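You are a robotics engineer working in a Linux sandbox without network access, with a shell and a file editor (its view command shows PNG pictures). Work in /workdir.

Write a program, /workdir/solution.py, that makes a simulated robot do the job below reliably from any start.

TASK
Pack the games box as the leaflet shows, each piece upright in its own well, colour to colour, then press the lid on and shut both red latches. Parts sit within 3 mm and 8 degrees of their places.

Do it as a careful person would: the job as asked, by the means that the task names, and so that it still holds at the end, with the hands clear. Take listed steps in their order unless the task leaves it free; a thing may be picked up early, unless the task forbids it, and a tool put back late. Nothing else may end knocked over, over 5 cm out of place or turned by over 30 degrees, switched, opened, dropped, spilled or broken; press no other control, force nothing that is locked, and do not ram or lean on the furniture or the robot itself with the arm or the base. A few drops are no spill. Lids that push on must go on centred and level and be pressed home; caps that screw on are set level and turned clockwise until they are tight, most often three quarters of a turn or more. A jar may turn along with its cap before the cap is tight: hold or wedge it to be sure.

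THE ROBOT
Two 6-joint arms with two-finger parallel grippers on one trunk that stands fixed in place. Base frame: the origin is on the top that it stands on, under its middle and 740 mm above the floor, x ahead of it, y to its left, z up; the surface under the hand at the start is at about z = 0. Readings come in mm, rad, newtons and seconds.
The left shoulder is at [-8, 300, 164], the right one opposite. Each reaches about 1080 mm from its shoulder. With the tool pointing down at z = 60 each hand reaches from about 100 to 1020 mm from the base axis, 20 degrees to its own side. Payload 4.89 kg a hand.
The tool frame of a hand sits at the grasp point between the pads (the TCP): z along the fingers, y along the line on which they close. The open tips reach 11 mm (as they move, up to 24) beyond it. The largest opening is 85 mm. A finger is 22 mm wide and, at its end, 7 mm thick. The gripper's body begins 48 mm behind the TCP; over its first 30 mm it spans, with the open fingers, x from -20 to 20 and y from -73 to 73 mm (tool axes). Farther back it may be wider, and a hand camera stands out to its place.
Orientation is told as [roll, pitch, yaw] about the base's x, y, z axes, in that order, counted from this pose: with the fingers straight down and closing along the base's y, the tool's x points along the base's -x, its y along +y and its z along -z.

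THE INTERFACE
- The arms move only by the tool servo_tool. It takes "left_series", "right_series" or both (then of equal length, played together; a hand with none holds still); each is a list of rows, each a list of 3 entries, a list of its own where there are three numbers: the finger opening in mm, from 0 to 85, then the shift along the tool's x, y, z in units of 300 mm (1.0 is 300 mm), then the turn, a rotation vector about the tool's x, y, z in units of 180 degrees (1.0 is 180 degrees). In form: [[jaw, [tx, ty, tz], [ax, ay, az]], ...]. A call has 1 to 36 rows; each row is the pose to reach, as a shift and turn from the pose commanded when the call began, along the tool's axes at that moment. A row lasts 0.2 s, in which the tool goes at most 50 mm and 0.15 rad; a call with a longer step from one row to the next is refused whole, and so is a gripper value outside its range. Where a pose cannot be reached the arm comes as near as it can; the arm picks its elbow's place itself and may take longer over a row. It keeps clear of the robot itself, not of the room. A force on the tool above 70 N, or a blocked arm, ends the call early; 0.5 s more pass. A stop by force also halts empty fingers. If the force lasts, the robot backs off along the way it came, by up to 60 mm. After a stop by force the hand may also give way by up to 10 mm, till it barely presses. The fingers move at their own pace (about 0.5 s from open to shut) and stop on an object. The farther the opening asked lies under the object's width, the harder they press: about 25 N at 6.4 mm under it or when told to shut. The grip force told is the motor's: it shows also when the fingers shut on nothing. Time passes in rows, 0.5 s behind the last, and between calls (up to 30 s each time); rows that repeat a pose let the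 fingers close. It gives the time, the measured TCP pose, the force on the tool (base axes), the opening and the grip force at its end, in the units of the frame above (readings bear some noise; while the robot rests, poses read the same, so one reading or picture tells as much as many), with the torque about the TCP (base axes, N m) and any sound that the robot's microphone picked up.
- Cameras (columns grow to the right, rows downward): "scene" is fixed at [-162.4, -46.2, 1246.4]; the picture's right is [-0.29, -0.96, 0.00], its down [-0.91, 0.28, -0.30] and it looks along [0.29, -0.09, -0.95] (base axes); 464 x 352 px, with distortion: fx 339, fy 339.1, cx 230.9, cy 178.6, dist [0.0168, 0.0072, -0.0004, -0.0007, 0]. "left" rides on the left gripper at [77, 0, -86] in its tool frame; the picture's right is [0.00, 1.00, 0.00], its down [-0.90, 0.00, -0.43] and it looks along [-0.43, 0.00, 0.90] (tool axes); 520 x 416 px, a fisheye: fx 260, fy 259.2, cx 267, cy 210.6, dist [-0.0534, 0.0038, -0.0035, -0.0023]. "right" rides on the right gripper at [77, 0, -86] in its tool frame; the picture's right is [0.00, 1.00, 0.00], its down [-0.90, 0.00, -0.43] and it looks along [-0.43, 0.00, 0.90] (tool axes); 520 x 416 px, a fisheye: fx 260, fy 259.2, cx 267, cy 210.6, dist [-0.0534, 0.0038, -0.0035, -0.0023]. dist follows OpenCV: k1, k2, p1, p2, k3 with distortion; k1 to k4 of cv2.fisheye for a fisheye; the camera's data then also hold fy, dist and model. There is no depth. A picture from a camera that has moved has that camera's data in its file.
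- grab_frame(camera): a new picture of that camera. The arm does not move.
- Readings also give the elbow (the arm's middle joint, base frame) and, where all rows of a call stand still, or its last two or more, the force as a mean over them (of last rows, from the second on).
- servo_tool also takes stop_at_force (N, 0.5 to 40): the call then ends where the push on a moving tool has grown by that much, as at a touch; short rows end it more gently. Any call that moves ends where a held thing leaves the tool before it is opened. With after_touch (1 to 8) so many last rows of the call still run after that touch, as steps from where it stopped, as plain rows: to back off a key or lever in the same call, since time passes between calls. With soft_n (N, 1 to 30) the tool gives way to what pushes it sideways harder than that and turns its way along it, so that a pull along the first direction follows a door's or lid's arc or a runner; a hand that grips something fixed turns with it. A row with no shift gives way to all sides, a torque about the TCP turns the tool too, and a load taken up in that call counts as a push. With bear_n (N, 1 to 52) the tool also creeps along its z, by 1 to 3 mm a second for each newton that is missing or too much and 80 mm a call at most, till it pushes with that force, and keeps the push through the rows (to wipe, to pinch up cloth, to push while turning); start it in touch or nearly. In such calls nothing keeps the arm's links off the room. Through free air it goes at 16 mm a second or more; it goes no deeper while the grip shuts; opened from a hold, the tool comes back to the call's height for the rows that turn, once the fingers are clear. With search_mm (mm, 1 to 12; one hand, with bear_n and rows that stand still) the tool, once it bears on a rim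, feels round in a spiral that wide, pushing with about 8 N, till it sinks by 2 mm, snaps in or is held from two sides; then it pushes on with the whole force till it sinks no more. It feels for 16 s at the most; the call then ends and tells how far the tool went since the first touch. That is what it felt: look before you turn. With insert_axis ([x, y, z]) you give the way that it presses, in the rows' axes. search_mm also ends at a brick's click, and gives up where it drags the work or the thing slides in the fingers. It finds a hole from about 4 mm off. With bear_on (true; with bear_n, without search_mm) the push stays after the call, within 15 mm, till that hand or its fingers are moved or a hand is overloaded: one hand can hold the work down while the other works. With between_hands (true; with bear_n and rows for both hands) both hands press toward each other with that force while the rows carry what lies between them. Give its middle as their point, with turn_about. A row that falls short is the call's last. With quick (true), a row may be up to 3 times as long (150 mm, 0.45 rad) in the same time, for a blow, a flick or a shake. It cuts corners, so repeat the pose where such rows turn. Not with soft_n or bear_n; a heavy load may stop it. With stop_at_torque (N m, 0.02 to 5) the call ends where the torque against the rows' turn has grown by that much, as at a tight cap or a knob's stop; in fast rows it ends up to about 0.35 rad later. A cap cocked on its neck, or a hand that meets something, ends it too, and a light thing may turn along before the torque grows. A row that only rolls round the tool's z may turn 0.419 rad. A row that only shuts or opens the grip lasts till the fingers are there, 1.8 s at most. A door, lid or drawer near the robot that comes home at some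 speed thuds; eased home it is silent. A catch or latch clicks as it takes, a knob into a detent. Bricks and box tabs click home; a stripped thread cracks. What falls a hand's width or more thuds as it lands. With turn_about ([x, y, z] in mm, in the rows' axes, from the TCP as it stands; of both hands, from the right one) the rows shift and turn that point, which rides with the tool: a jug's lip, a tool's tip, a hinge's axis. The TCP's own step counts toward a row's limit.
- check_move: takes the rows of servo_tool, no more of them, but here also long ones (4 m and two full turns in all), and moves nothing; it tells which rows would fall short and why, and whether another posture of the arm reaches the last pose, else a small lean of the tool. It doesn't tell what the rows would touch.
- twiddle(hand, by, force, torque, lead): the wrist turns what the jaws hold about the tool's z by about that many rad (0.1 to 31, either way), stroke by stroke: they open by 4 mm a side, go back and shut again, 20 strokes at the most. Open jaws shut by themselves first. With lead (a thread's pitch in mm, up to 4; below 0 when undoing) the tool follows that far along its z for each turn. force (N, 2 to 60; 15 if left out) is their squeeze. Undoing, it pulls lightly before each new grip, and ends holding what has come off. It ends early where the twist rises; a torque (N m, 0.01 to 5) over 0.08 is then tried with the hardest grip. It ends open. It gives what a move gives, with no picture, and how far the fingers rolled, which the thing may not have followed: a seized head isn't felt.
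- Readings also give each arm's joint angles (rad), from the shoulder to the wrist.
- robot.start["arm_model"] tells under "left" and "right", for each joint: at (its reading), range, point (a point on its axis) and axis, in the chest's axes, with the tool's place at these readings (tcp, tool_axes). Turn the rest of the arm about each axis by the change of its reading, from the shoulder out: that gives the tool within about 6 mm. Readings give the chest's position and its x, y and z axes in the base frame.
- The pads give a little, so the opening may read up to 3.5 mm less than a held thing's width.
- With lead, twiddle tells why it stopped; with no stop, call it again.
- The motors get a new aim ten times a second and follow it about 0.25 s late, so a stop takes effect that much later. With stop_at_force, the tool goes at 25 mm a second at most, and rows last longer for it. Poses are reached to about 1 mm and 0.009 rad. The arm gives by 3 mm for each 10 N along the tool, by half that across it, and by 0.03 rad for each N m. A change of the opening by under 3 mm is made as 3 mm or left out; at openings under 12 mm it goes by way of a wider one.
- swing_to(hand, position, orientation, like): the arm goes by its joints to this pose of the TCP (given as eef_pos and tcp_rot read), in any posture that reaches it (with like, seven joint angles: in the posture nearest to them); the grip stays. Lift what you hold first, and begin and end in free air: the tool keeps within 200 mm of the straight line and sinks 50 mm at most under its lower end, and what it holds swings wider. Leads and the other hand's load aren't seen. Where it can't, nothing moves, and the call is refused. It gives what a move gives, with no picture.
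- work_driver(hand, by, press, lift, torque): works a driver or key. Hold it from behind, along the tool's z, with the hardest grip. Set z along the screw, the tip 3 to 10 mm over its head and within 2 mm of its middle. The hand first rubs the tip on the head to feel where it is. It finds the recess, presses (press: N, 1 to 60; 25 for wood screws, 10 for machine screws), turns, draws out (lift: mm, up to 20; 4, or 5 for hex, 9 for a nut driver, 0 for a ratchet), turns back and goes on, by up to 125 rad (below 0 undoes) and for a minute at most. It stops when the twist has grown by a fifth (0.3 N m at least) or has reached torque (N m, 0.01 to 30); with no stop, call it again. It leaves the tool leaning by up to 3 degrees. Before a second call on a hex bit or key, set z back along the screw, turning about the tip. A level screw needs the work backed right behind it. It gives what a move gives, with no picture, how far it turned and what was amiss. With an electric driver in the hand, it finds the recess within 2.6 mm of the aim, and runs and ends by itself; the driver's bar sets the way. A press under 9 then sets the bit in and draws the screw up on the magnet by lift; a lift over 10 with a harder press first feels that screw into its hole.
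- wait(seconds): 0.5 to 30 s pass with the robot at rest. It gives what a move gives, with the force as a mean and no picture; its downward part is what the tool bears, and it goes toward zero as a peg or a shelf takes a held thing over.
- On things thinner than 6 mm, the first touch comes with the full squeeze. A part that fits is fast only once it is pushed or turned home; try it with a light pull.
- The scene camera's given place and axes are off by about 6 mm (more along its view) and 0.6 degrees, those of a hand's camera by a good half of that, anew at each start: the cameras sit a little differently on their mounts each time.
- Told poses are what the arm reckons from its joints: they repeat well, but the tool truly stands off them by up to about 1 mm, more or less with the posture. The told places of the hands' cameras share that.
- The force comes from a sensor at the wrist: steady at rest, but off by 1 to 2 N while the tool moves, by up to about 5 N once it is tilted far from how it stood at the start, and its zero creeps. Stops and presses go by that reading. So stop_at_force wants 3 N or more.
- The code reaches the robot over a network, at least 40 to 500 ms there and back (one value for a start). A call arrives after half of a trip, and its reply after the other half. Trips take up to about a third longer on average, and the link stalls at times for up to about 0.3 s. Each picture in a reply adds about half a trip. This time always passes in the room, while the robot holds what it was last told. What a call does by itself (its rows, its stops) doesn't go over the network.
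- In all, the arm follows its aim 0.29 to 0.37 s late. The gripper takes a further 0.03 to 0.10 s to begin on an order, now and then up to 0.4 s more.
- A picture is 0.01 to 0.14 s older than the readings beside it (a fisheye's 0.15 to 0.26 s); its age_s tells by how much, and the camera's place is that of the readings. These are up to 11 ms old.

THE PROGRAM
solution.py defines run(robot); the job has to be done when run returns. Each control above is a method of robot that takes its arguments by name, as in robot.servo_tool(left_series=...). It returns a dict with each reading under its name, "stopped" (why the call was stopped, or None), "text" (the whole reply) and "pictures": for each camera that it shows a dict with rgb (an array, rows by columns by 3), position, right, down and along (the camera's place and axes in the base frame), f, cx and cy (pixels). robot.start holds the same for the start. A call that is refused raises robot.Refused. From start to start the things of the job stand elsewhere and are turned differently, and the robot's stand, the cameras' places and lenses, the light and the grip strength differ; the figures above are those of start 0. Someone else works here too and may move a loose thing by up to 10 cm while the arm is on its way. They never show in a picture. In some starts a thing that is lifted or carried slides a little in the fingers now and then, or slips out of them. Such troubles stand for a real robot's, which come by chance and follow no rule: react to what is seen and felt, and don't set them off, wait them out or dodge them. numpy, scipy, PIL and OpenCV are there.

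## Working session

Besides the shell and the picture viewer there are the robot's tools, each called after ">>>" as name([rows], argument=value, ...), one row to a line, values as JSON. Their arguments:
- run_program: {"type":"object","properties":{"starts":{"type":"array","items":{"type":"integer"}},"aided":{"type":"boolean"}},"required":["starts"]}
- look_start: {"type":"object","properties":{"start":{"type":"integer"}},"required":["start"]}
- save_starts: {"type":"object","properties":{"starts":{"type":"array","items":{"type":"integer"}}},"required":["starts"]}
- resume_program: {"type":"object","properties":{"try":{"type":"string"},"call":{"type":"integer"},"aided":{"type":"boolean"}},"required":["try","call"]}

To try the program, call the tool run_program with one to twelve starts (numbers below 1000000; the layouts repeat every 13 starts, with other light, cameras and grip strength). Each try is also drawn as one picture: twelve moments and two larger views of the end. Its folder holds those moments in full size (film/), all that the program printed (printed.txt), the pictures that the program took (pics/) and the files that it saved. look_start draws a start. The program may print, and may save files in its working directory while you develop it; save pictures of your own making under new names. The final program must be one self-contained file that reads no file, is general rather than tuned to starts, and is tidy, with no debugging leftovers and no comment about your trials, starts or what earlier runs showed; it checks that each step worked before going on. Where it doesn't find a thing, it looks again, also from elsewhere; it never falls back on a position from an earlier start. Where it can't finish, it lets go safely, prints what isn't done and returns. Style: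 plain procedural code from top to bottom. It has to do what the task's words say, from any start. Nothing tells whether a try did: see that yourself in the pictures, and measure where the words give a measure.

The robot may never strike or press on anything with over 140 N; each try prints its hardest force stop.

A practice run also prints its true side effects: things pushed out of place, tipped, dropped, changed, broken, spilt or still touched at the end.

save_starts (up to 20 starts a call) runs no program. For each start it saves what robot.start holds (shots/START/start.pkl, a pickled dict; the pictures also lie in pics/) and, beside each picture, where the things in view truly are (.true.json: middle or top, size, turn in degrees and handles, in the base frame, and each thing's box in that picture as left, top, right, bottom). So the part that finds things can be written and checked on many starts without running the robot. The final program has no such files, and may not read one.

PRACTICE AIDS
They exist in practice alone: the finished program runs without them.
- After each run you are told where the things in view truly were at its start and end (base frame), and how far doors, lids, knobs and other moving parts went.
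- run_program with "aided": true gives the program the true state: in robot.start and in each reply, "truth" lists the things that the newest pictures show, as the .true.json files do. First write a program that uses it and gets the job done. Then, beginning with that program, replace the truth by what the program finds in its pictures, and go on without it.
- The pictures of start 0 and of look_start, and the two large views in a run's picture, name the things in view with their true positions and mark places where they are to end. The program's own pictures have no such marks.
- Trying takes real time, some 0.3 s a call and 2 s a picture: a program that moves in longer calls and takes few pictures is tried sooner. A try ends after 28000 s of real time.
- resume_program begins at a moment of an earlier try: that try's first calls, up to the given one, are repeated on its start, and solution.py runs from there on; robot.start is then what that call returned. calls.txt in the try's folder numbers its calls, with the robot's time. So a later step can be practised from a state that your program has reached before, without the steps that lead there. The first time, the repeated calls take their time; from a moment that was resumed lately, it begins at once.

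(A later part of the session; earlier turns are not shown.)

>>> run_program(starts=[14,15,16,17,18,19,20,21,22,23,24,25], aided=true)

```text
start 14: the program ran to its end; ended at 91 s after 32 calls; force stops 0; side effects: none; picture: runs/020_start14/film.png
truly, at the start (base frame, mm): games box middle [225.0, 89.0, 29.0], turned 9.0 degrees; wooden insert middle [533.0, -212.0, 19.0], turned -177.0 degrees; pawn middle [140.0, -202.0, 20.0], turned -179.0 degrees; pawn middle [451.0, -35.0, 20.0], turned 92.0 degrees; pawn middle [72.0, -239.0, 20.0], turned -100.0 degrees; pawn middle [339.0, -105.0, 20.0], turned 18.0 degrees; die middle [89.0, -295.0, 11.0], turned -67.0 degrees; counter tub middle [429.0, 24.0, 17.0], turned -95.0 degrees; die middle [234.0, -136.0, 11.0], turned -82.0 degrees; counter tub middle [159.0, -134.0, 17.0], turned 87.0 degrees; sand timer middle [389.0, 279.0, 21.0], turned -170.0 degrees; card pack middle [157.0, -259.0, 21.0], turned -57.0 degrees; dice shaker middle [295.0, -203.0, 20.0], turned 99.0 degrees; games box lid middle [312.0, 436.0, 10.0], turned -177.0 degrees; games box leaflet middle [586.0, 175.0, 133.0], turned -90.0 degrees; games box right latch middle [375.0, 113.0, 32.0], turned to 118.1 degrees (shut 0.0, open 120.0)
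truly, at the end (base frame, mm): games box middle [225.0, 89.0, 29.0], turned 9.0 degrees; wooden insert middle [533.0, -212.0, 19.0], turned -177.0 degrees; pawn middle [140.0, -202.0, 20.0], turned -179.0 degrees; pawn middle [451.0, -35.0, 20.0], turned 92.0 degrees; pawn middle [72.0, -239.0, 20.0], turned -100.0 degrees; pawn middle [339.0, -105.0, 20.0], turned 18.0 degrees; die middle [89.0, -295.0, 11.0], turned -67.0 degrees; counter tub middle [429.0, 24.0, 17.0], turned -95.0 degrees; die middle [234.0, -136.0, 11.0], turned -82.0 degrees; counter tub middle [159.0, -134.0, 17.0], turned 87.0 degrees; sand timer middle [389.0, 279.0, 21.0], turned -170.0 degrees; card pack middle [157.0, -259.0, 21.0], turned -57.0 degrees; dice shaker middle [295.0, -203.0, 20.0], turned 99.0 degrees; games box lid middle [312.0, 436.0, 10.0], turned -177.0 degrees; fan rotor middle [355.0, 655.0, 7.0], turned -90.0 degrees; fan grille middle [230.0, 655.0, 20.0], turned -90.0 degrees
truly, parts that move: games box right latch turns from 0 (shut) to 120 (open) degrees: 118.1 at the start, 118.1 to 118.1 on the way, 118.1 at the end; games box left latch turns from 0 (shut) to 120 (open) degrees: 118.1 at the start, 118.1 to 118.1 on the way, 118.1 at the end
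91.0

start 15: the program ran to its end; ended at 99 s after 31 calls; force stops 0; side effects: none; picture: runs/020_start15/film.png
truly, at the start (base frame, mm): games box middle [255.0, 159.0, 29.0], turned -90.0 degrees; wooden insert middle [559.0, -199.0, 19.0], turned -20.0 degrees; pawn middle [242.0, -110.0, 20.0], turned 28.0 degrees; pawn middle [235.0, -184.0, 20.0], turned -176.0 degrees; pawn middle [53.0, 63.0, 20.0], turned -41.0 degrees; die middle [392.0, 204.0, 11.0], turned -165.0 degrees; counter tub middle [188.0, -71.0, 17.0], turned 175.0 degrees; counter tub middle [389.0, -19.0, 17.0], turned 164.0 degrees; sand timer middle [176.0, -10.0, 21.0], turned 120.0 degrees; card pack middle [407.0, 96.0, 21.0], turned 16.0 degrees; games box lid middle [292.0, 464.0, 10.0], turned -178.0 degrees; games box leaflet middle [580.0, 139.0, 133.0], turned -88.0 degrees; games box left latch middle [256.0, 312.0, 32.0], turned to 118.0 degrees (shut 0.0, open 120.0); games box right latch middle [255.0, 7.0, 32.0], turned to 118.0 degrees (shut 0.0, open 120.0)
truly, at the end (base frame, mm): games box middle [255.0, 159.0, 29.0], turned -90.0 degrees; wooden insert middle [559.0, -199.0, 19.0], turned -20.0 degrees; pawn middle [76.0, -187.0, 20.0], turned 72.0 degrees; pawn middle [53.0, 63.0, 20.0], turned -41.0 degrees; die middle [392.0, 204.0, 11.0], turned -165.0 degrees; counter tub middle [389.0, -19.0, 17.0], turned 164.0 degrees; card pack middle [407.0, 96.0, 21.0], turned 16.0 degrees; games box lid middle [292.0, 464.0, 10.0], turned -178.0 degrees; games box left latch middle [256.0, 312.0, 32.0], turned to 118.0 degrees (shut 0.0, open 120.0); fan rotor middle [355.0, 655.0, 7.0], turned -90.0 degrees; fan grille middle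 [230.0, 655.0, 20.0], turned -90.0 degrees; rotor thumb nut middle [365.0, 785.0, 5.0], turned -90.0 degrees; games box leaflet middle [580.0, 139.0, 133.0], turned -88.0 degrees; hub cap middle [368.0, 855.0, 5.0], turned -90.0 degrees
truly, parts that move: games box left latch turns from 0 (shut) to 120 (open) degrees: 118 at the start, 118 to 118 on the way, 118 at the end; games box right latch turns from 0 (shut) to 120 (open) degrees: 118 at the start, 118 to 118 on the way, 118 at the end
98.7

start 16: the program ran to its end; ended at 88 s after 31 calls; force stops 0; side effects: none; picture: runs/020_start16/film.png
truly, at the start (base frame, mm): games box middle [251.0, 45.0, 29.0], turned -92.0 degrees; wooden insert middle [517.0, -343.0, 19.0], turned -164.0 degrees; pawn middle [141.0, -142.0, 20.0], turned 140.0 degrees; pawn middle [202.0, -305.0, 20.0], turned 121.0 degrees; pawn middle [397.0, -71.0, 20.0], turned 19.0 degrees; pawn middle [-11.0, -267.0, 20.0], turned -51.0 degrees; die middle [365.0, -145.0, 11.0], turned -154.0 degrees; counter tub middle [28.0, -109.0, 17.0], turned 3.0 degrees; die middle [264.0, -389.0, 11.0], turned 4.0 degrees; counter tub middle [33.0, -182.0, 17.0], turned -155.0 degrees; sand timer middle [242.0, -195.0, 21.0], turned -179.0 degrees; card pack middle [204.0, -400.0, 21.0], turned -84.0 degrees; dice shaker middle [292.0, -209.0, 20.0], turned 100.0 degrees; games box lid middle [298.0, 349.0, 10.0], turned 180.0 degrees; games box leaflet middle [571.0, 98.0, 133.0], turned -90.0 degrees; tennis ball middle [304.0, -488.0, 38.0], turned 62.0 degrees
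truly, at the end (base frame, mm): games box middle [251.0, 45.0, 29.0], turned -92.0 degrees; wooden insert middle [517.0, -343.0, 19.0], turned -164.0 degrees; pawn middle [141.0, -142.0, 20.0], turned 140.0 degrees; pawn middle [202.0, -305.0, 20.0], turned 121.0 degrees; pawn middle [397.0, -71.0, 20.0], turned 19.0 degrees; pawn middle [-11.0, -267.0, 20.0], turned -51.0 degrees; die middle [365.0, -145.0, 11.0], turned -154.0 degrees; counter tub middle [28.0, -109.0, 17.0], turned 3.0 degrees; die middle [264.0, -389.0, 11.0], turned 4.0 degrees; counter tub middle [33.0, -182.0, 17.0], turned -155.0 degrees; sand timer middle [242.0, -195.0, 21.0], turned -179.0 degrees; card pack middle [204.0, -400.0, 21.0], turned -84.0 degrees; dice shaker middle [292.0, -209.0, 20.0], turned 100.0 degrees; games box lid middle [298.0, 349.0, 10.0], turned 180.0 degrees; games box left latch middle [257.0, 198.0, 32.0], turned to 118.0 degrees (shut 0.0, open 120.0); fan rotor middle [355.0, 555.0, 7.0], turned -90.0 degrees
truly, parts that move: games box right latch turns from 0 (shut) to 120 (open) degrees: 118 at the start, 118 to 118 on the way, 118 at the end; games box left latch turns from 0 (shut) to 120 (open) degrees: 118 at the start, 118 to 118 on the way, 118 at the end
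87.4

start 17: the program ran to its end; ended at 97 s after 31 calls; force stops 0; side effects: none; picture: runs/020_start17/film.png
truly, at the start (base frame, mm): games box middle [276.0, 120.0, 29.0], turned -90.0 degrees; wooden insert middle [530.0, -213.0, 19.0], turned -55.0 degrees; pawn middle [231.0, -183.0, 20.0], turned 109.0 degrees; pawn middle [200.0, -73.0, 20.0], turned -31.0 degrees; pawn middle [66.0, -42.0, 20.0], turned 0.0 degrees; pawn middle [144.0, -49.0, 20.0], turned 98.0 degrees; die middle [96.0, 138.0, 11.0], turned -3.0 degrees; counter tub middle [273.0, -268.0, 17.0], turned -15.0 degrees; die middle [29.0, -132.0, 11.0], turned -55.0 degrees; counter tub middle [94.0, 87.0, 17.0], turned -65.0 degrees; sand timer middle [404.0, 145.0, 21.0], turned 77.0 degrees; card pack middle [43.0, -230.0, 21.0], turned -86.0 degrees; dice shaker middle [342.0, -121.0, 20.0], turned -142.0 degrees; games box lid middle [310.0, 425.0, 10.0], turned -178.0 degrees; games box leaflet middle [564.0, 172.0, 133.0], turned -90.0 degrees; games box right latch middle [276.0, -33.0, 32.0], turned to 118.0 degrees (shut 0.0, open 120.0)
truly, at the end (base frame, mm): games box middle [276.0, 120.0, 29.0], turned -90.0 degrees; wooden insert middle [530.0, -213.0, 19.0], turned -55.0 degrees; pawn middle [231.0, -183.0, 20.0], turned 109.0 degrees; pawn middle [200.0, -73.0, 20.0], turned -31.0 degrees; pawn middle [66.0, -42.0, 20.0], turned 0.0 degrees; pawn middle [144.0, -49.0, 20.0], turned 98.0 degrees; die middle [96.0, 138.0, 11.0], turned -3.0 degrees; counter tub middle [273.0, -268.0, 17.0], turned -15.0 degrees; die middle [29.0, -132.0, 11.0], turned -55.0 degrees; counter tub middle [94.0, 87.0, 17.0], turned -65.0 degrees;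 sand timer middle [404.0, 145.0, 21.0], turned 77.0 degrees; card pack middle [43.0, -230.0, 21.0], turned -86.0 degrees; dice shaker middle [342.0, -121.0, 20.0], turned -142.0 degrees; games box lid middle [310.0, 425.0, 10.0], turned -178.0 degrees; games box left latch middle [276.0, 272.0, 32.0], turned to 118.0 degrees (shut 0.0, open 120.0); fan rotor middle [355.0, 655.0, 7.0], turned -90.0 degrees
truly, parts that move: games box right latch turns from 0 (shut) to 120 (open) degrees: 118 at the start, 118 to 118 on the way, 118 at the end; games box left latch turns from 0 (shut) to 120 (open) degrees: 118 at the start, 118 to 118 on the way, 118 at the end
96.5

start 18: the program ran to its end; ended at 95 s after 31 calls; force stops 0; side effects: none; picture: runs/020_start18/film.png
truly, at the start (base frame, mm): games box middle [263.0, 161.0, 29.0], turned -91.0 degrees; wooden insert middle [542.0, -217.0, 19.0], turned -99.0 degrees; pawn middle [445.0, 114.0, 20.0], turned 15.0 degrees; die middle [363.0, -180.0, 11.0], turned 128.0 degrees; counter tub middle [393.0, 145.0, 17.0], turned 40.0 degrees; die middle [142.0, -37.0, 11.0], turned -133.0 degrees; counter tub middle [257.0, -183.0, 17.0], turned 174.0 degrees; sand timer middle [-31.0, -221.0, 21.0], turned -63.0 degrees; card pack middle [287.0, -23.0, 21.0], turned 9.0 degrees; dice shaker middle [369.0, -83.0, 20.0], turned -144.0 degrees; games box lid middle [306.0, 465.0, 10.0], turned -179.0 degrees; games box leaflet middle [581.0, 150.0, 133.0], turned -89.0 degrees; tennis ball middle [343.0, -380.0, 38.0], turned 57.0 degrees; ball dish middle [343.0, -380.0, 15.0], turned -123.0 degrees; games box right latch middle [259.0, 8.0, 32.0], turned to 118.0 degrees (shut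 0.0, open 120.0); games box left latch middle [267.0, 313.0, 32.0], turned to 118.0 degrees (shut 0.0, open 120.0)
truly, at the end (base frame, mm): games box middle [263.0, 161.0, 29.0], turned -91.0 degrees; wooden insert middle [542.0, -217.0, 19.0], turned -99.0 degrees; pawn middle [445.0, 114.0, 20.0], turned 15.0 degrees; counter tub middle [393.0, 145.0, 17.0], turned 40.0 degrees; sand timer middle [-31.0, -221.0, 21.0], turned -63.0 degrees; card pack middle [287.0, -23.0, 21.0], turned 9.0 degrees; dice shaker middle [369.0, -83.0, 20.0], turned -144.0 degrees; games box lid middle [306.0, 465.0, 10.0], turned -179.0 degrees; games box left latch middle [267.0, 313.0, 32.0], turned to 118.0 degrees (shut 0.0, open 120.0); fan rotor middle [355.0, 655.0, 7.0], turned -90.0 degrees; fan grille middle [230.0, 655.0, 20.0], turned -90.0 degrees; rotor thumb nut middle [365.0, 785.0, 5.0], turned -90.0 degrees; games box leaflet middle [581.0, 150.0, 133.0], turned -89.0 degrees; hub cap middle [368.0, 855.0, 5.0], turned -90.0 degrees
truly, parts that move: games box right latch turns from 0 (shut) to 120 (open) degrees: 118 at the start, 118 to 118 on the way, 118 at the end; games box left latch turns from 0 (shut) to 120 (open) degrees: 118 at the start, 118 to 118 on the way, 118 at the end
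94.4

start 19: the program ran to its end; ended at 87 s after 31 calls; force stops 0; side effects: none; picture: runs/020_start19/film.png
truly, at the start (base frame, mm): games box middle [303.0, 182.0, 29.0], turned -180.0 degrees; wooden insert middle [535.0, -228.0, 19.0], turned 143.0 degrees; pawn middle [284.0, -120.0, 20.0], turned -81.0 degrees; pawn middle [55.0, -105.0, 20.0], turned 114.0 degrees; pawn middle [141.0, -142.0, 20.0], turned 30.0 degrees; pawn middle [207.0, 3.0, 20.0], turned -179.0 degrees; die middle [365.0, -219.0, 11.0], turned -48.0 degrees; die middle [180.0, -253.0, 11.0], turned 141.0 degrees; counter tub middle [66.0, -197.0, 17.0], turned -39.0 degrees; sand timer middle [382.0, 5.0, 21.0], turned 35.0 degrees; card pack middle [208.0, -115.0, 21.0], turned 108.0 degrees; dice shaker middle [292.0, -14.0, 20.0], turned -59.0 degrees; games box lid middle [281.0, 408.0, 10.0], turned -179.0 degrees; games box leaflet middle [549.0, 158.0, 133.0], turned -91.0 degrees; games box left latch middle [456.0, 182.0, 33.0], turned to 117.8 degrees (shut 0.0, open 120.0); tennis ball middle [299.0, -393.0, 38.0], turned 78.0 degrees
truly, at the end (base frame, mm): games box middle [303.0, 182.0, 29.0], turned -180.0 degrees; wooden insert middle [535.0, -228.0, 19.0], turned 143.0 degrees; pawn middle [284.0, -120.0, 20.0], turned -81.0 degrees; pawn middle [55.0, -105.0, 20.0], turned 114.0 degrees; pawn middle [141.0, -142.0, 20.0], turned 30.0 degrees; pawn middle [207.0, 3.0, 20.0], turned -179.0 degrees; die middle [365.0, -219.0, 11.0], turned -48.0 degrees; die middle [180.0, -253.0, 11.0], turned 141.0 degrees; counter tub middle [66.0, -197.0, 17.0], turned -39.0 degrees; sand timer middle [382.0, 5.0, 21.0], turned 35.0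 degrees; card pack middle [208.0, -115.0, 21.0], turned 108.0 degrees; dice shaker middle [292.0, -14.0, 20.0], turned -59.0 degrees; games box lid middle [281.0, 408.0, 10.0], turned -179.0 degrees; games box left latch middle [456.0, 182.0, 33.0], turned to 117.8 degrees (shut 0.0, open 120.0); fan rotor middle [355.0, 655.0, 7.0], turned -90.0 degrees; fan grille middle [230.0, 655.0, 20.0], turned -90.0 degrees
truly, parts that move: games box left latch turns from 0 (shut) to 120 (open) degrees: 117.8 at the start, 117.8 to 117.8 on the way, 117.8 at the end; games box right latch turns from 0 (shut) to 120 (open) degrees: 118.1 at the start, 118.1 to 118.1 on the way, 118.1 at the end
86.9

start 20: the program ran to its end; ended at 89 s after 31 calls; force stops 0; side effects: none; picture: runs/020_start20/film.png
truly, at the start (base frame, mm): games box middle [304.0, 222.0, 29.0], turned 170.0 degrees; wooden insert middle [485.0, -189.0, 19.0], turned -165.0 degrees; pawn middle [232.0, 81.0, 20.0], turned 66.0 degrees; pawn middle [334.0, -40.0, 20.0], turned -95.0 degrees; pawn middle [236.0, -250.0, 20.0], turned -57.0 degrees; pawn middle [231.0, -201.0, 20.0], turned -97.0 degrees; die middle [211.0, -103.0, 11.0], turned -19.0 degrees; counter tub middle [272.0, -32.0, 17.0], turned 86.0 degrees; die middle [297.0, -213.0, 11.0], turned 96.0 degrees; counter tub middle [379.0, -15.0, 17.0], turned -129.0 degrees; sand timer middle [195.0, 7.0, 21.0], turned 71.0 degrees; card pack middle [332.0, -128.0, 21.0], turned -81.0 degrees; dice shaker middle [162.0, -235.0, 20.0], turned 94.0 degrees; games box lid middle [317.0, 462.0, 10.0], turned 176.0 degrees; games box leaflet middle [578.0, 172.0, 133.0], turned -90.0 degrees; games box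 left latch middle [454.0, 196.0, 32.0], turned to 118.1 degrees (shut 0.0, open 120.0)
truly, at the end (base frame, mm): games box middle [304.0, 222.0, 29.0], turned 170.0 degrees; wooden insert middle [485.0, -189.0, 19.0], turned -165.0 degrees; pawn middle [232.0, 81.0, 20.0], turned 66.0 degrees; pawn middle [334.0, -40.0, 20.0], turned -95.0 degrees; pawn middle [236.0, -250.0, 20.0], turned -57.0 degrees; pawn middle [231.0, -201.0, 20.0], turned -97.0 degrees; die middle [211.0, -103.0, 11.0], turned -19.0 degrees; counter tub middle [272.0, -32.0, 17.0], turned 86.0 degrees; die middle [297.0, -213.0, 11.0], turned 96.0 degrees; counter tub middle [379.0, -15.0, 17.0], turned -129.0 degrees; sand timer middle [195.0, 7.0, 21.0], turned 71.0 degrees; card pack middle [332.0, -128.0, 21.0], turned -81.0 degrees; dice shaker middle [162.0, -235.0, 20.0], turned 94.0 degrees; games box lid middle [317.0, 462.0, 10.0], turned 176.0 degrees; fan rotor middle [355.0, 655.0, 7.0], turned -90.0 degrees; fan grille middle [230.0, 655.0, 20.0], turned -90.0 degrees
truly, parts that move: games box left latch turns from 0 (shut) to 120 (open) degrees: 118.1 at the start, 118.1 to 118.1 on the way, 118.1 at the end; games box right latch turns from 0 (shut) to 120 (open) degrees: 118.1 at the start, 118.1 to 118.1 on the way, 118.1 at the end
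88.7

start 21: the program ran to its end; ended at 88 s after 31 calls; force stops 0; side effects: none; picture: runs/020_start21/film.png
truly, at the start (base frame, mm): games box middle [318.0, -19.0, 29.0], turned 0.0 degrees; wooden insert middle [493.0, -254.0, 19.0], turned 80.0 degrees; pawn middle [197.0, -323.0, 20.0], turned 89.0 degrees; pawn middle [49.0, -235.0, 20.0], turned 158.0 degrees; pawn middle [198.0, -395.0, 20.0], turned -41.0 degrees; pawn middle [94.0, -107.0, 20.0], turned -116.0 degrees; die middle [145.0, -28.0, 11.0], turned 93.0 degrees; counter tub middle [262.0, -248.0, 17.0], turned 163.0 degrees; die middle [198.0, -149.0, 11.0], turned -68.0 degrees; counter tub middle [304.0, -329.0, 17.0], turned -53.0 degrees; sand timer middle [213.0, 109.0, 21.0], turned -3.0 degrees; card pack middle [188.0, -198.0, 21.0], turned -10.0 degrees; dice shaker middle [31.0, -90.0, 20.0], turned 129.0 degrees; games box lid middle [299.0, 368.0, 10.0], turned -174.0 degrees; games box right latch middle [470.0, -19.0, 32.0], turned to 118.1 degrees (shut 0.0, open 120.0); games box leaflet middle [569.0, 100.0, 133.0], turned -90.0 degrees
truly, at the end (base frame, mm): games box middle [318.0, -19.0, 29.0], turned 0.0 degrees; wooden insert middle [493.0, -254.0, 19.0], turned 80.0 degrees; pawn middle [197.0, -323.0, 20.0], turned 89.0 degrees; pawn middle [198.0, -395.0, 20.0], turned -41.0 degrees; counter tub middle [262.0, -248.0, 17.0], turned 163.0 degrees; die middle [198.0, -149.0, 11.0], turned -68.0 degrees; counter tub middle [304.0, -329.0, 17.0], turned -53.0 degrees; sand timer middle [213.0, 109.0, 21.0], turned -3.0 degrees; card pack middle [188.0, -198.0, 21.0], turned -10.0 degrees; games box lid middle [299.0, 368.0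, 10.0], turned -174.0 degrees; fan rotor middle [355.0, 605.0, 7.0], turned -90.0 degrees; fan grille middle [230.0, 605.0, 20.0], turned -90.0 degrees; games box leaflet middle [569.0, 100.0, 133.0], turned -90.0 degrees; rotor thumb nut middle [365.0, 735.0, 5.0], turned -90.0 degrees; games box right latch middle [470.0, -19.0, 32.0], turned to 118.1 degrees (shut 0.0, open 120.0)
truly, parts that move: games box right latch turns from 0 (shut) to 120 (open) degrees: 118.1 at the start, 118.1 to 118.1 on the way, 118.1 at the end; games box left latch turns from 0 (shut) to 120 (open) degrees: 118.1 at the start, 118.1 to 118.1 on the way, 118.1 at the end
87.5

start 22: the program ran to its end; ended at 95 s after 31 calls; force stops 0; side effects: none; picture: runs/020_start22/film.png
truly, at the start (base frame, mm): games box middle [275.0, 146.0, 29.0], turned -90.0 degrees; wooden insert middle [505.0, -211.0, 19.0], turned -150.0 degrees; pawn middle [208.0, -212.0, 20.0], turned 16.0 degrees; pawn middle [173.0, -158.0, 20.0], turned 99.0 degrees; pawn middle [230.0, -299.0, 20.0], turned 124.0 degrees; pawn middle [365.0, -29.0, 20.0], turned -119.0 degrees; die middle [422.0, -16.0, 11.0], turned 65.0 degrees; counter tub middle [142.0, -243.0, 17.0], turned -121.0 degrees; die middle [190.0, -342.0, 11.0], turned 98.0 degrees; counter tub middle [263.0, -129.0, 17.0], turned -154.0 degrees; sand timer middle [422.0, 118.0, 21.0], turned 140.0 degrees; card pack middle [182.0, -97.0, 21.0], turned -139.0 degrees; dice shaker middle [138.0, -9.0, 20.0], turned 167.0 degrees; games box lid middle [309.0, 451.0, 10.0], turned -178.0 degrees; games box leaflet middle [584.0, 170.0, 133.0], turned -90.0 degrees; tennis ball middle [278.0, -425.0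, 38.0], turned 86.0 degrees
truly, at the end (base frame, mm): games box middle [275.0, 146.0, 29.0], turned -90.0 degrees; wooden insert middle [505.0, -211.0, 19.0], turned -150.0 degrees; pawn middle [208.0, -212.0, 20.0], turned 16.0 degrees; pawn middle [173.0, -158.0, 20.0], turned 99.0 degrees; pawn middle [230.0, -299.0, 20.0], turned 124.0 degrees; pawn middle [365.0, -29.0, 20.0], turned -119.0 degrees; die middle [422.0, -16.0, 11.0], turned 65.0 degrees; counter tub middle [142.0, -243.0, 17.0], turned -121.0 degrees; die middle [190.0, -342.0, 11.0], turned 98.0 degrees; counter tub middle [263.0, -129.0, 17.0], turned -154.0 degrees; sand timer middle [422.0, 118.0, 21.0], turned 140.0 degrees; card pack middle [182.0, -97.0, 21.0], turned -139.0 degrees; dice shaker middle [138.0, -9.0, 20.0], turned 167.0 degrees; games box lid middle [309.0, 451.0, 10.0], turned -178.0 degrees; games box left latch middle [274.0, 299.0, 32.0], turned to 118.0 degrees (shut 0.0, open 120.0); fan rotor middle [355.0, 655.0, 7.0], turned -90.0 degrees
truly, parts that move: games box left latch turns from 0 (shut) to 120 (open) degrees: 118 at the start, 118 to 118 on the way, 118 at the end; games box right latch turns from 0 (shut) to 120 (open) degrees: 118 at the start, 118 to 118 on the way, 118 at the end
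94.6

start 23: the program ran to its end; ended at 0 s after 0 calls; force stops 0; side effects: none; picture: runs/020_start23/film.png
truly, at the start (base frame, mm): games box middle [286.0, 15.0, 29.0], turned -88.0 degrees; wooden insert middle [461.0, -321.0, 19.0], turned -81.0 degrees; pawn middle [58.0, -69.0, 20.0], turned -123.0 degrees; pawn middle [100.0, -163.0, 20.0], turned -161.0 degrees; pawn middle [263.0, -245.0, 20.0], turned 28.0 degrees; pawn middle [203.0, -373.0, 20.0], turned -153.0 degrees; die middle [155.0, -16.0, 11.0], turned -73.0 degrees; counter tub middle [283.0, -334.0, 17.0], turned 100.0 degrees; die middle [432.0, -90.0, 11.0], turned -160.0 degrees; counter tub middle [426.0, -22.0, 17.0], turned -64.0 degrees; sand timer middle [13.0, -233.0, 21.0], turned 80.0 degrees; card pack middle [232.0, -176.0, 21.0], turned 84.0 degrees; dice shaker middle [312.0, -207.0, 20.0], turned 79.0 degrees; games box lid middle [311.0, 321.0, 10.0], turned -176.0 degrees; games box leaflet middle [585.0, 89.0, 133.0], turned -90.0 degrees; games box left latch middle [281.0, 168.0, 32.0], turned to 118.0 degrees (shut 0.0, open 120.0)
truly, at the end (base frame, mm): games box middle [286.0, 15.0, 29.0], turned -88.0 degrees; wooden insert middle [461.0, -321.0, 19.0], turned -81.0 degrees; pawn middle [58.0, -69.0, 20.0], turned -123.0 degrees; pawn middle [100.0, -163.0, 20.0], turned -161.0 degrees; pawn middle [263.0, -245.0, 20.0], turned 28.0 degrees; pawn middle [203.0, -373.0, 20.0], turned -153.0 degrees; die middle [155.0, -16.0, 11.0], turned -73.0 degrees; counter tub middle [283.0, -334.0, 17.0], turned 100.0 degrees; die middle [432.0, -90.0, 11.0], turned -160.0 degrees; counter tub middle [426.0, -22.0, 17.0], turned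 -64.0 degrees; sand timer middle [13.0, -233.0, 21.0], turned 80.0 degrees; card pack middle [232.0, -176.0, 21.0], turned 84.0 degrees; dice shaker middle [312.0, -207.0, 20.0], turned 79.0 degrees; games box lid middle [311.0, 321.0, 10.0], turned -176.0 degrees; games box leaflet middle [585.0, 89.0, 133.0], turned -90.0 degrees; games box left latch middle [281.0, 168.0, 32.0], turned to 118.0 degrees (shut 0.0, open 120.0)
truly, parts that move: games box left latch turns from 0 (shut) to 120 (open) degrees: 118 at the start, 118 to 118 on the way, 118 at the end
EXC Setback('no clear route')

start 24: the program ran to its end; ended at 93 s after 31 calls; force stops 0; side effects: none; picture: runs/020_start24/film.png
truly, at the start (base frame, mm): games box middle [293.0, 90.0, 29.0], turned -90.0 degrees; wooden insert middle [435.0, -205.0, 19.0], turned -91.0 degrees; pawn middle [109.0, -147.0, 20.0], turned -2.0 degrees; pawn middle [159.0, -62.0, 20.0], turned -95.0 degrees; pawn middle [224.0, -113.0, 20.0], turned 152.0 degrees; pawn middle [23.0, -176.0, 20.0], turned 105.0 degrees; die middle [282.0, -270.0, 11.0], turned 39.0 degrees; counter tub middle [446.0, -15.0, 17.0], turned 52.0 degrees; die middle [269.0, -133.0, 11.0], turned -79.0 degrees; counter tub middle [172.0, -158.0, 17.0], turned -11.0 degrees; sand timer middle [205.0, -301.0, 21.0], turned 117.0 degrees; card pack middle [135.0, 16.0, 21.0], turned 113.0 degrees; dice shaker middle [303.0, -195.0, 20.0], turned -116.0 degrees; games box lid middle [328.0, 395.0, 10.0], turned -178.0 degrees; games box leaflet middle [580.0, 185.0, 133.0], turned -89.0 degrees; games box right latch middle [294.0, -62.0, 32.0], turned to 118.0 degrees (shut 0.0, open 120.0)
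truly, at the end (base frame, mm): games box middle [293.0, 90.0, 29.0], turned -90.0 degrees; wooden insert middle [435.0, -205.0, 19.0], turned -91.0 degrees; pawn middle [109.0, -147.0, 20.0], turned -2.0 degrees; pawn middle [159.0, -62.0, 20.0], turned -95.0 degrees; pawn middle [224.0, -113.0, 20.0], turned 152.0 degrees; pawn middle [23.0, -176.0, 20.0], turned 105.0 degrees; die middle [282.0, -270.0, 11.0], turned 39.0 degrees; counter tub middle [446.0, -15.0, 17.0], turned 52.0 degrees; die middle [269.0, -133.0, 11.0], turned -79.0 degrees; counter tub middle [172.0, -158.0, 17.0], turned -11.0 degrees; sand timer middle [205.0, -301.0, 21.0], turned 117.0 degrees; card pack middle [135.0, 16.0, 21.0], turned 113.0 degrees; dice shaker middle [303.0, -195.0, 20.0], turned -116.0 degrees; games box lid middle [328.0, 395.0, 10.0], turned -178.0 degrees; games box left latch middle [293.0, 243.0, 32.0], turned to 118.0 degrees (shut 0.0, open 120.0); games box leaflet middle [580.0, 185.0, 133.0], turned -89.0 degrees
truly, parts that move: games box right latch turns from 0 (shut) to 120 (open) degrees: 118 at the start, 118 to 118 on the way, 118 at the end; games box left latch turns from 0 (shut) to 120 (open) degrees: 118 at the start, 118 to 118 on the way, 118 at the end
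92.6

start 25: the program ran to its end; ended at 88 s after 31 calls; force stops 0; side effects: none; picture: runs/020_start25/film.png
truly, at the start (base frame, mm): games box middle [268.0, 121.0, 29.0], turned -89.0 degrees; wooden insert middle [448.0, -201.0, 19.0], turned -89.0 degrees; pawn middle [418.0, 46.0, 20.0], turned 149.0 degrees; pawn middle [114.0, -208.0, 20.0], turned -20.0 degrees; pawn middle [161.0, -368.0, 20.0], turned -101.0 degrees; pawn middle [290.0, -110.0, 20.0], turned 11.0 degrees; die middle [228.0, -264.0, 11.0], turned -1.0 degrees; counter tub middle [341.0, -107.0, 17.0], turned -12.0 degrees; die middle [151.0, -141.0, 11.0], turned -75.0 degrees; counter tub middle [163.0, -193.0, 17.0], turned -8.0 degrees; sand timer middle [88.0, 149.0, 21.0], turned 20.0 degrees; card pack middle [415.0, 117.0, 21.0], turned 168.0 degrees; dice shaker middle [221.0, -92.0, 20.0], turned -48.0 degrees; games box lid middle [298.0, 426.0, 10.0], turned -177.0 degrees; games box leaflet middle [586.0, 223.0, 133.0], turned -90.0 degrees; tennis ball middle [310.0, -350.0, 38.0], turned 87.0 degrees
truly, at the end (base frame, mm): games box middle [268.0, 121.0, 29.0], turned -89.0 degrees; wooden insert middle [448.0, -201.0, 19.0], turned -89.0 degrees; pawn middle [418.0, 46.0, 20.0], turned 149.0 degrees; pawn middle [114.0, -208.0, 20.0], turned -20.0 degrees; pawn middle [161.0, -368.0, 20.0], turned -101.0 degrees; pawn middle [290.0, -110.0, 20.0], turned 11.0 degrees; die middle [228.0, -264.0, 11.0], turned -1.0 degrees; counter tub middle [341.0, -107.0, 17.0], turned -12.0 degrees; die middle [151.0, -141.0, 11.0], turned -75.0 degrees; counter tub middle [163.0, -193.0, 17.0], turned -8.0 degrees; sand timer middle [88.0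, 149.0, 21.0], turned 20.0 degrees; card pack middle [415.0, 117.0, 21.0], turned 168.0 degrees; dice shaker middle [221.0, -92.0, 20.0], turned -48.0 degrees; games box lid middle [298.0, 426.0, 10.0], turned -177.0 degrees; games box left latch middle [266.0, 273.0, 32.0], turned to 118.0 degrees (shut 0.0, open 120.0); fan rotor middle [355.0, 655.0, 7.0], turned -90.0 degrees
truly, parts that move: games box right latch turns from 0 (shut) to 120 (open) degrees: 118 at the start, 118 to 118 on the way, 118 at the end; games box left latch turns from 0 (shut) to 120 (open) degrees: 118 at the start, 118 to 118 on the way, 118 at the end
87.4
```

```bash
cd /workdir; cat runs/020*/printed.txt
```

```text
91.0
98.7
87.4
96.5
94.4
86.9
88.7
87.5
94.6
EXC Setback('no clear route')
92.6
87.4
```

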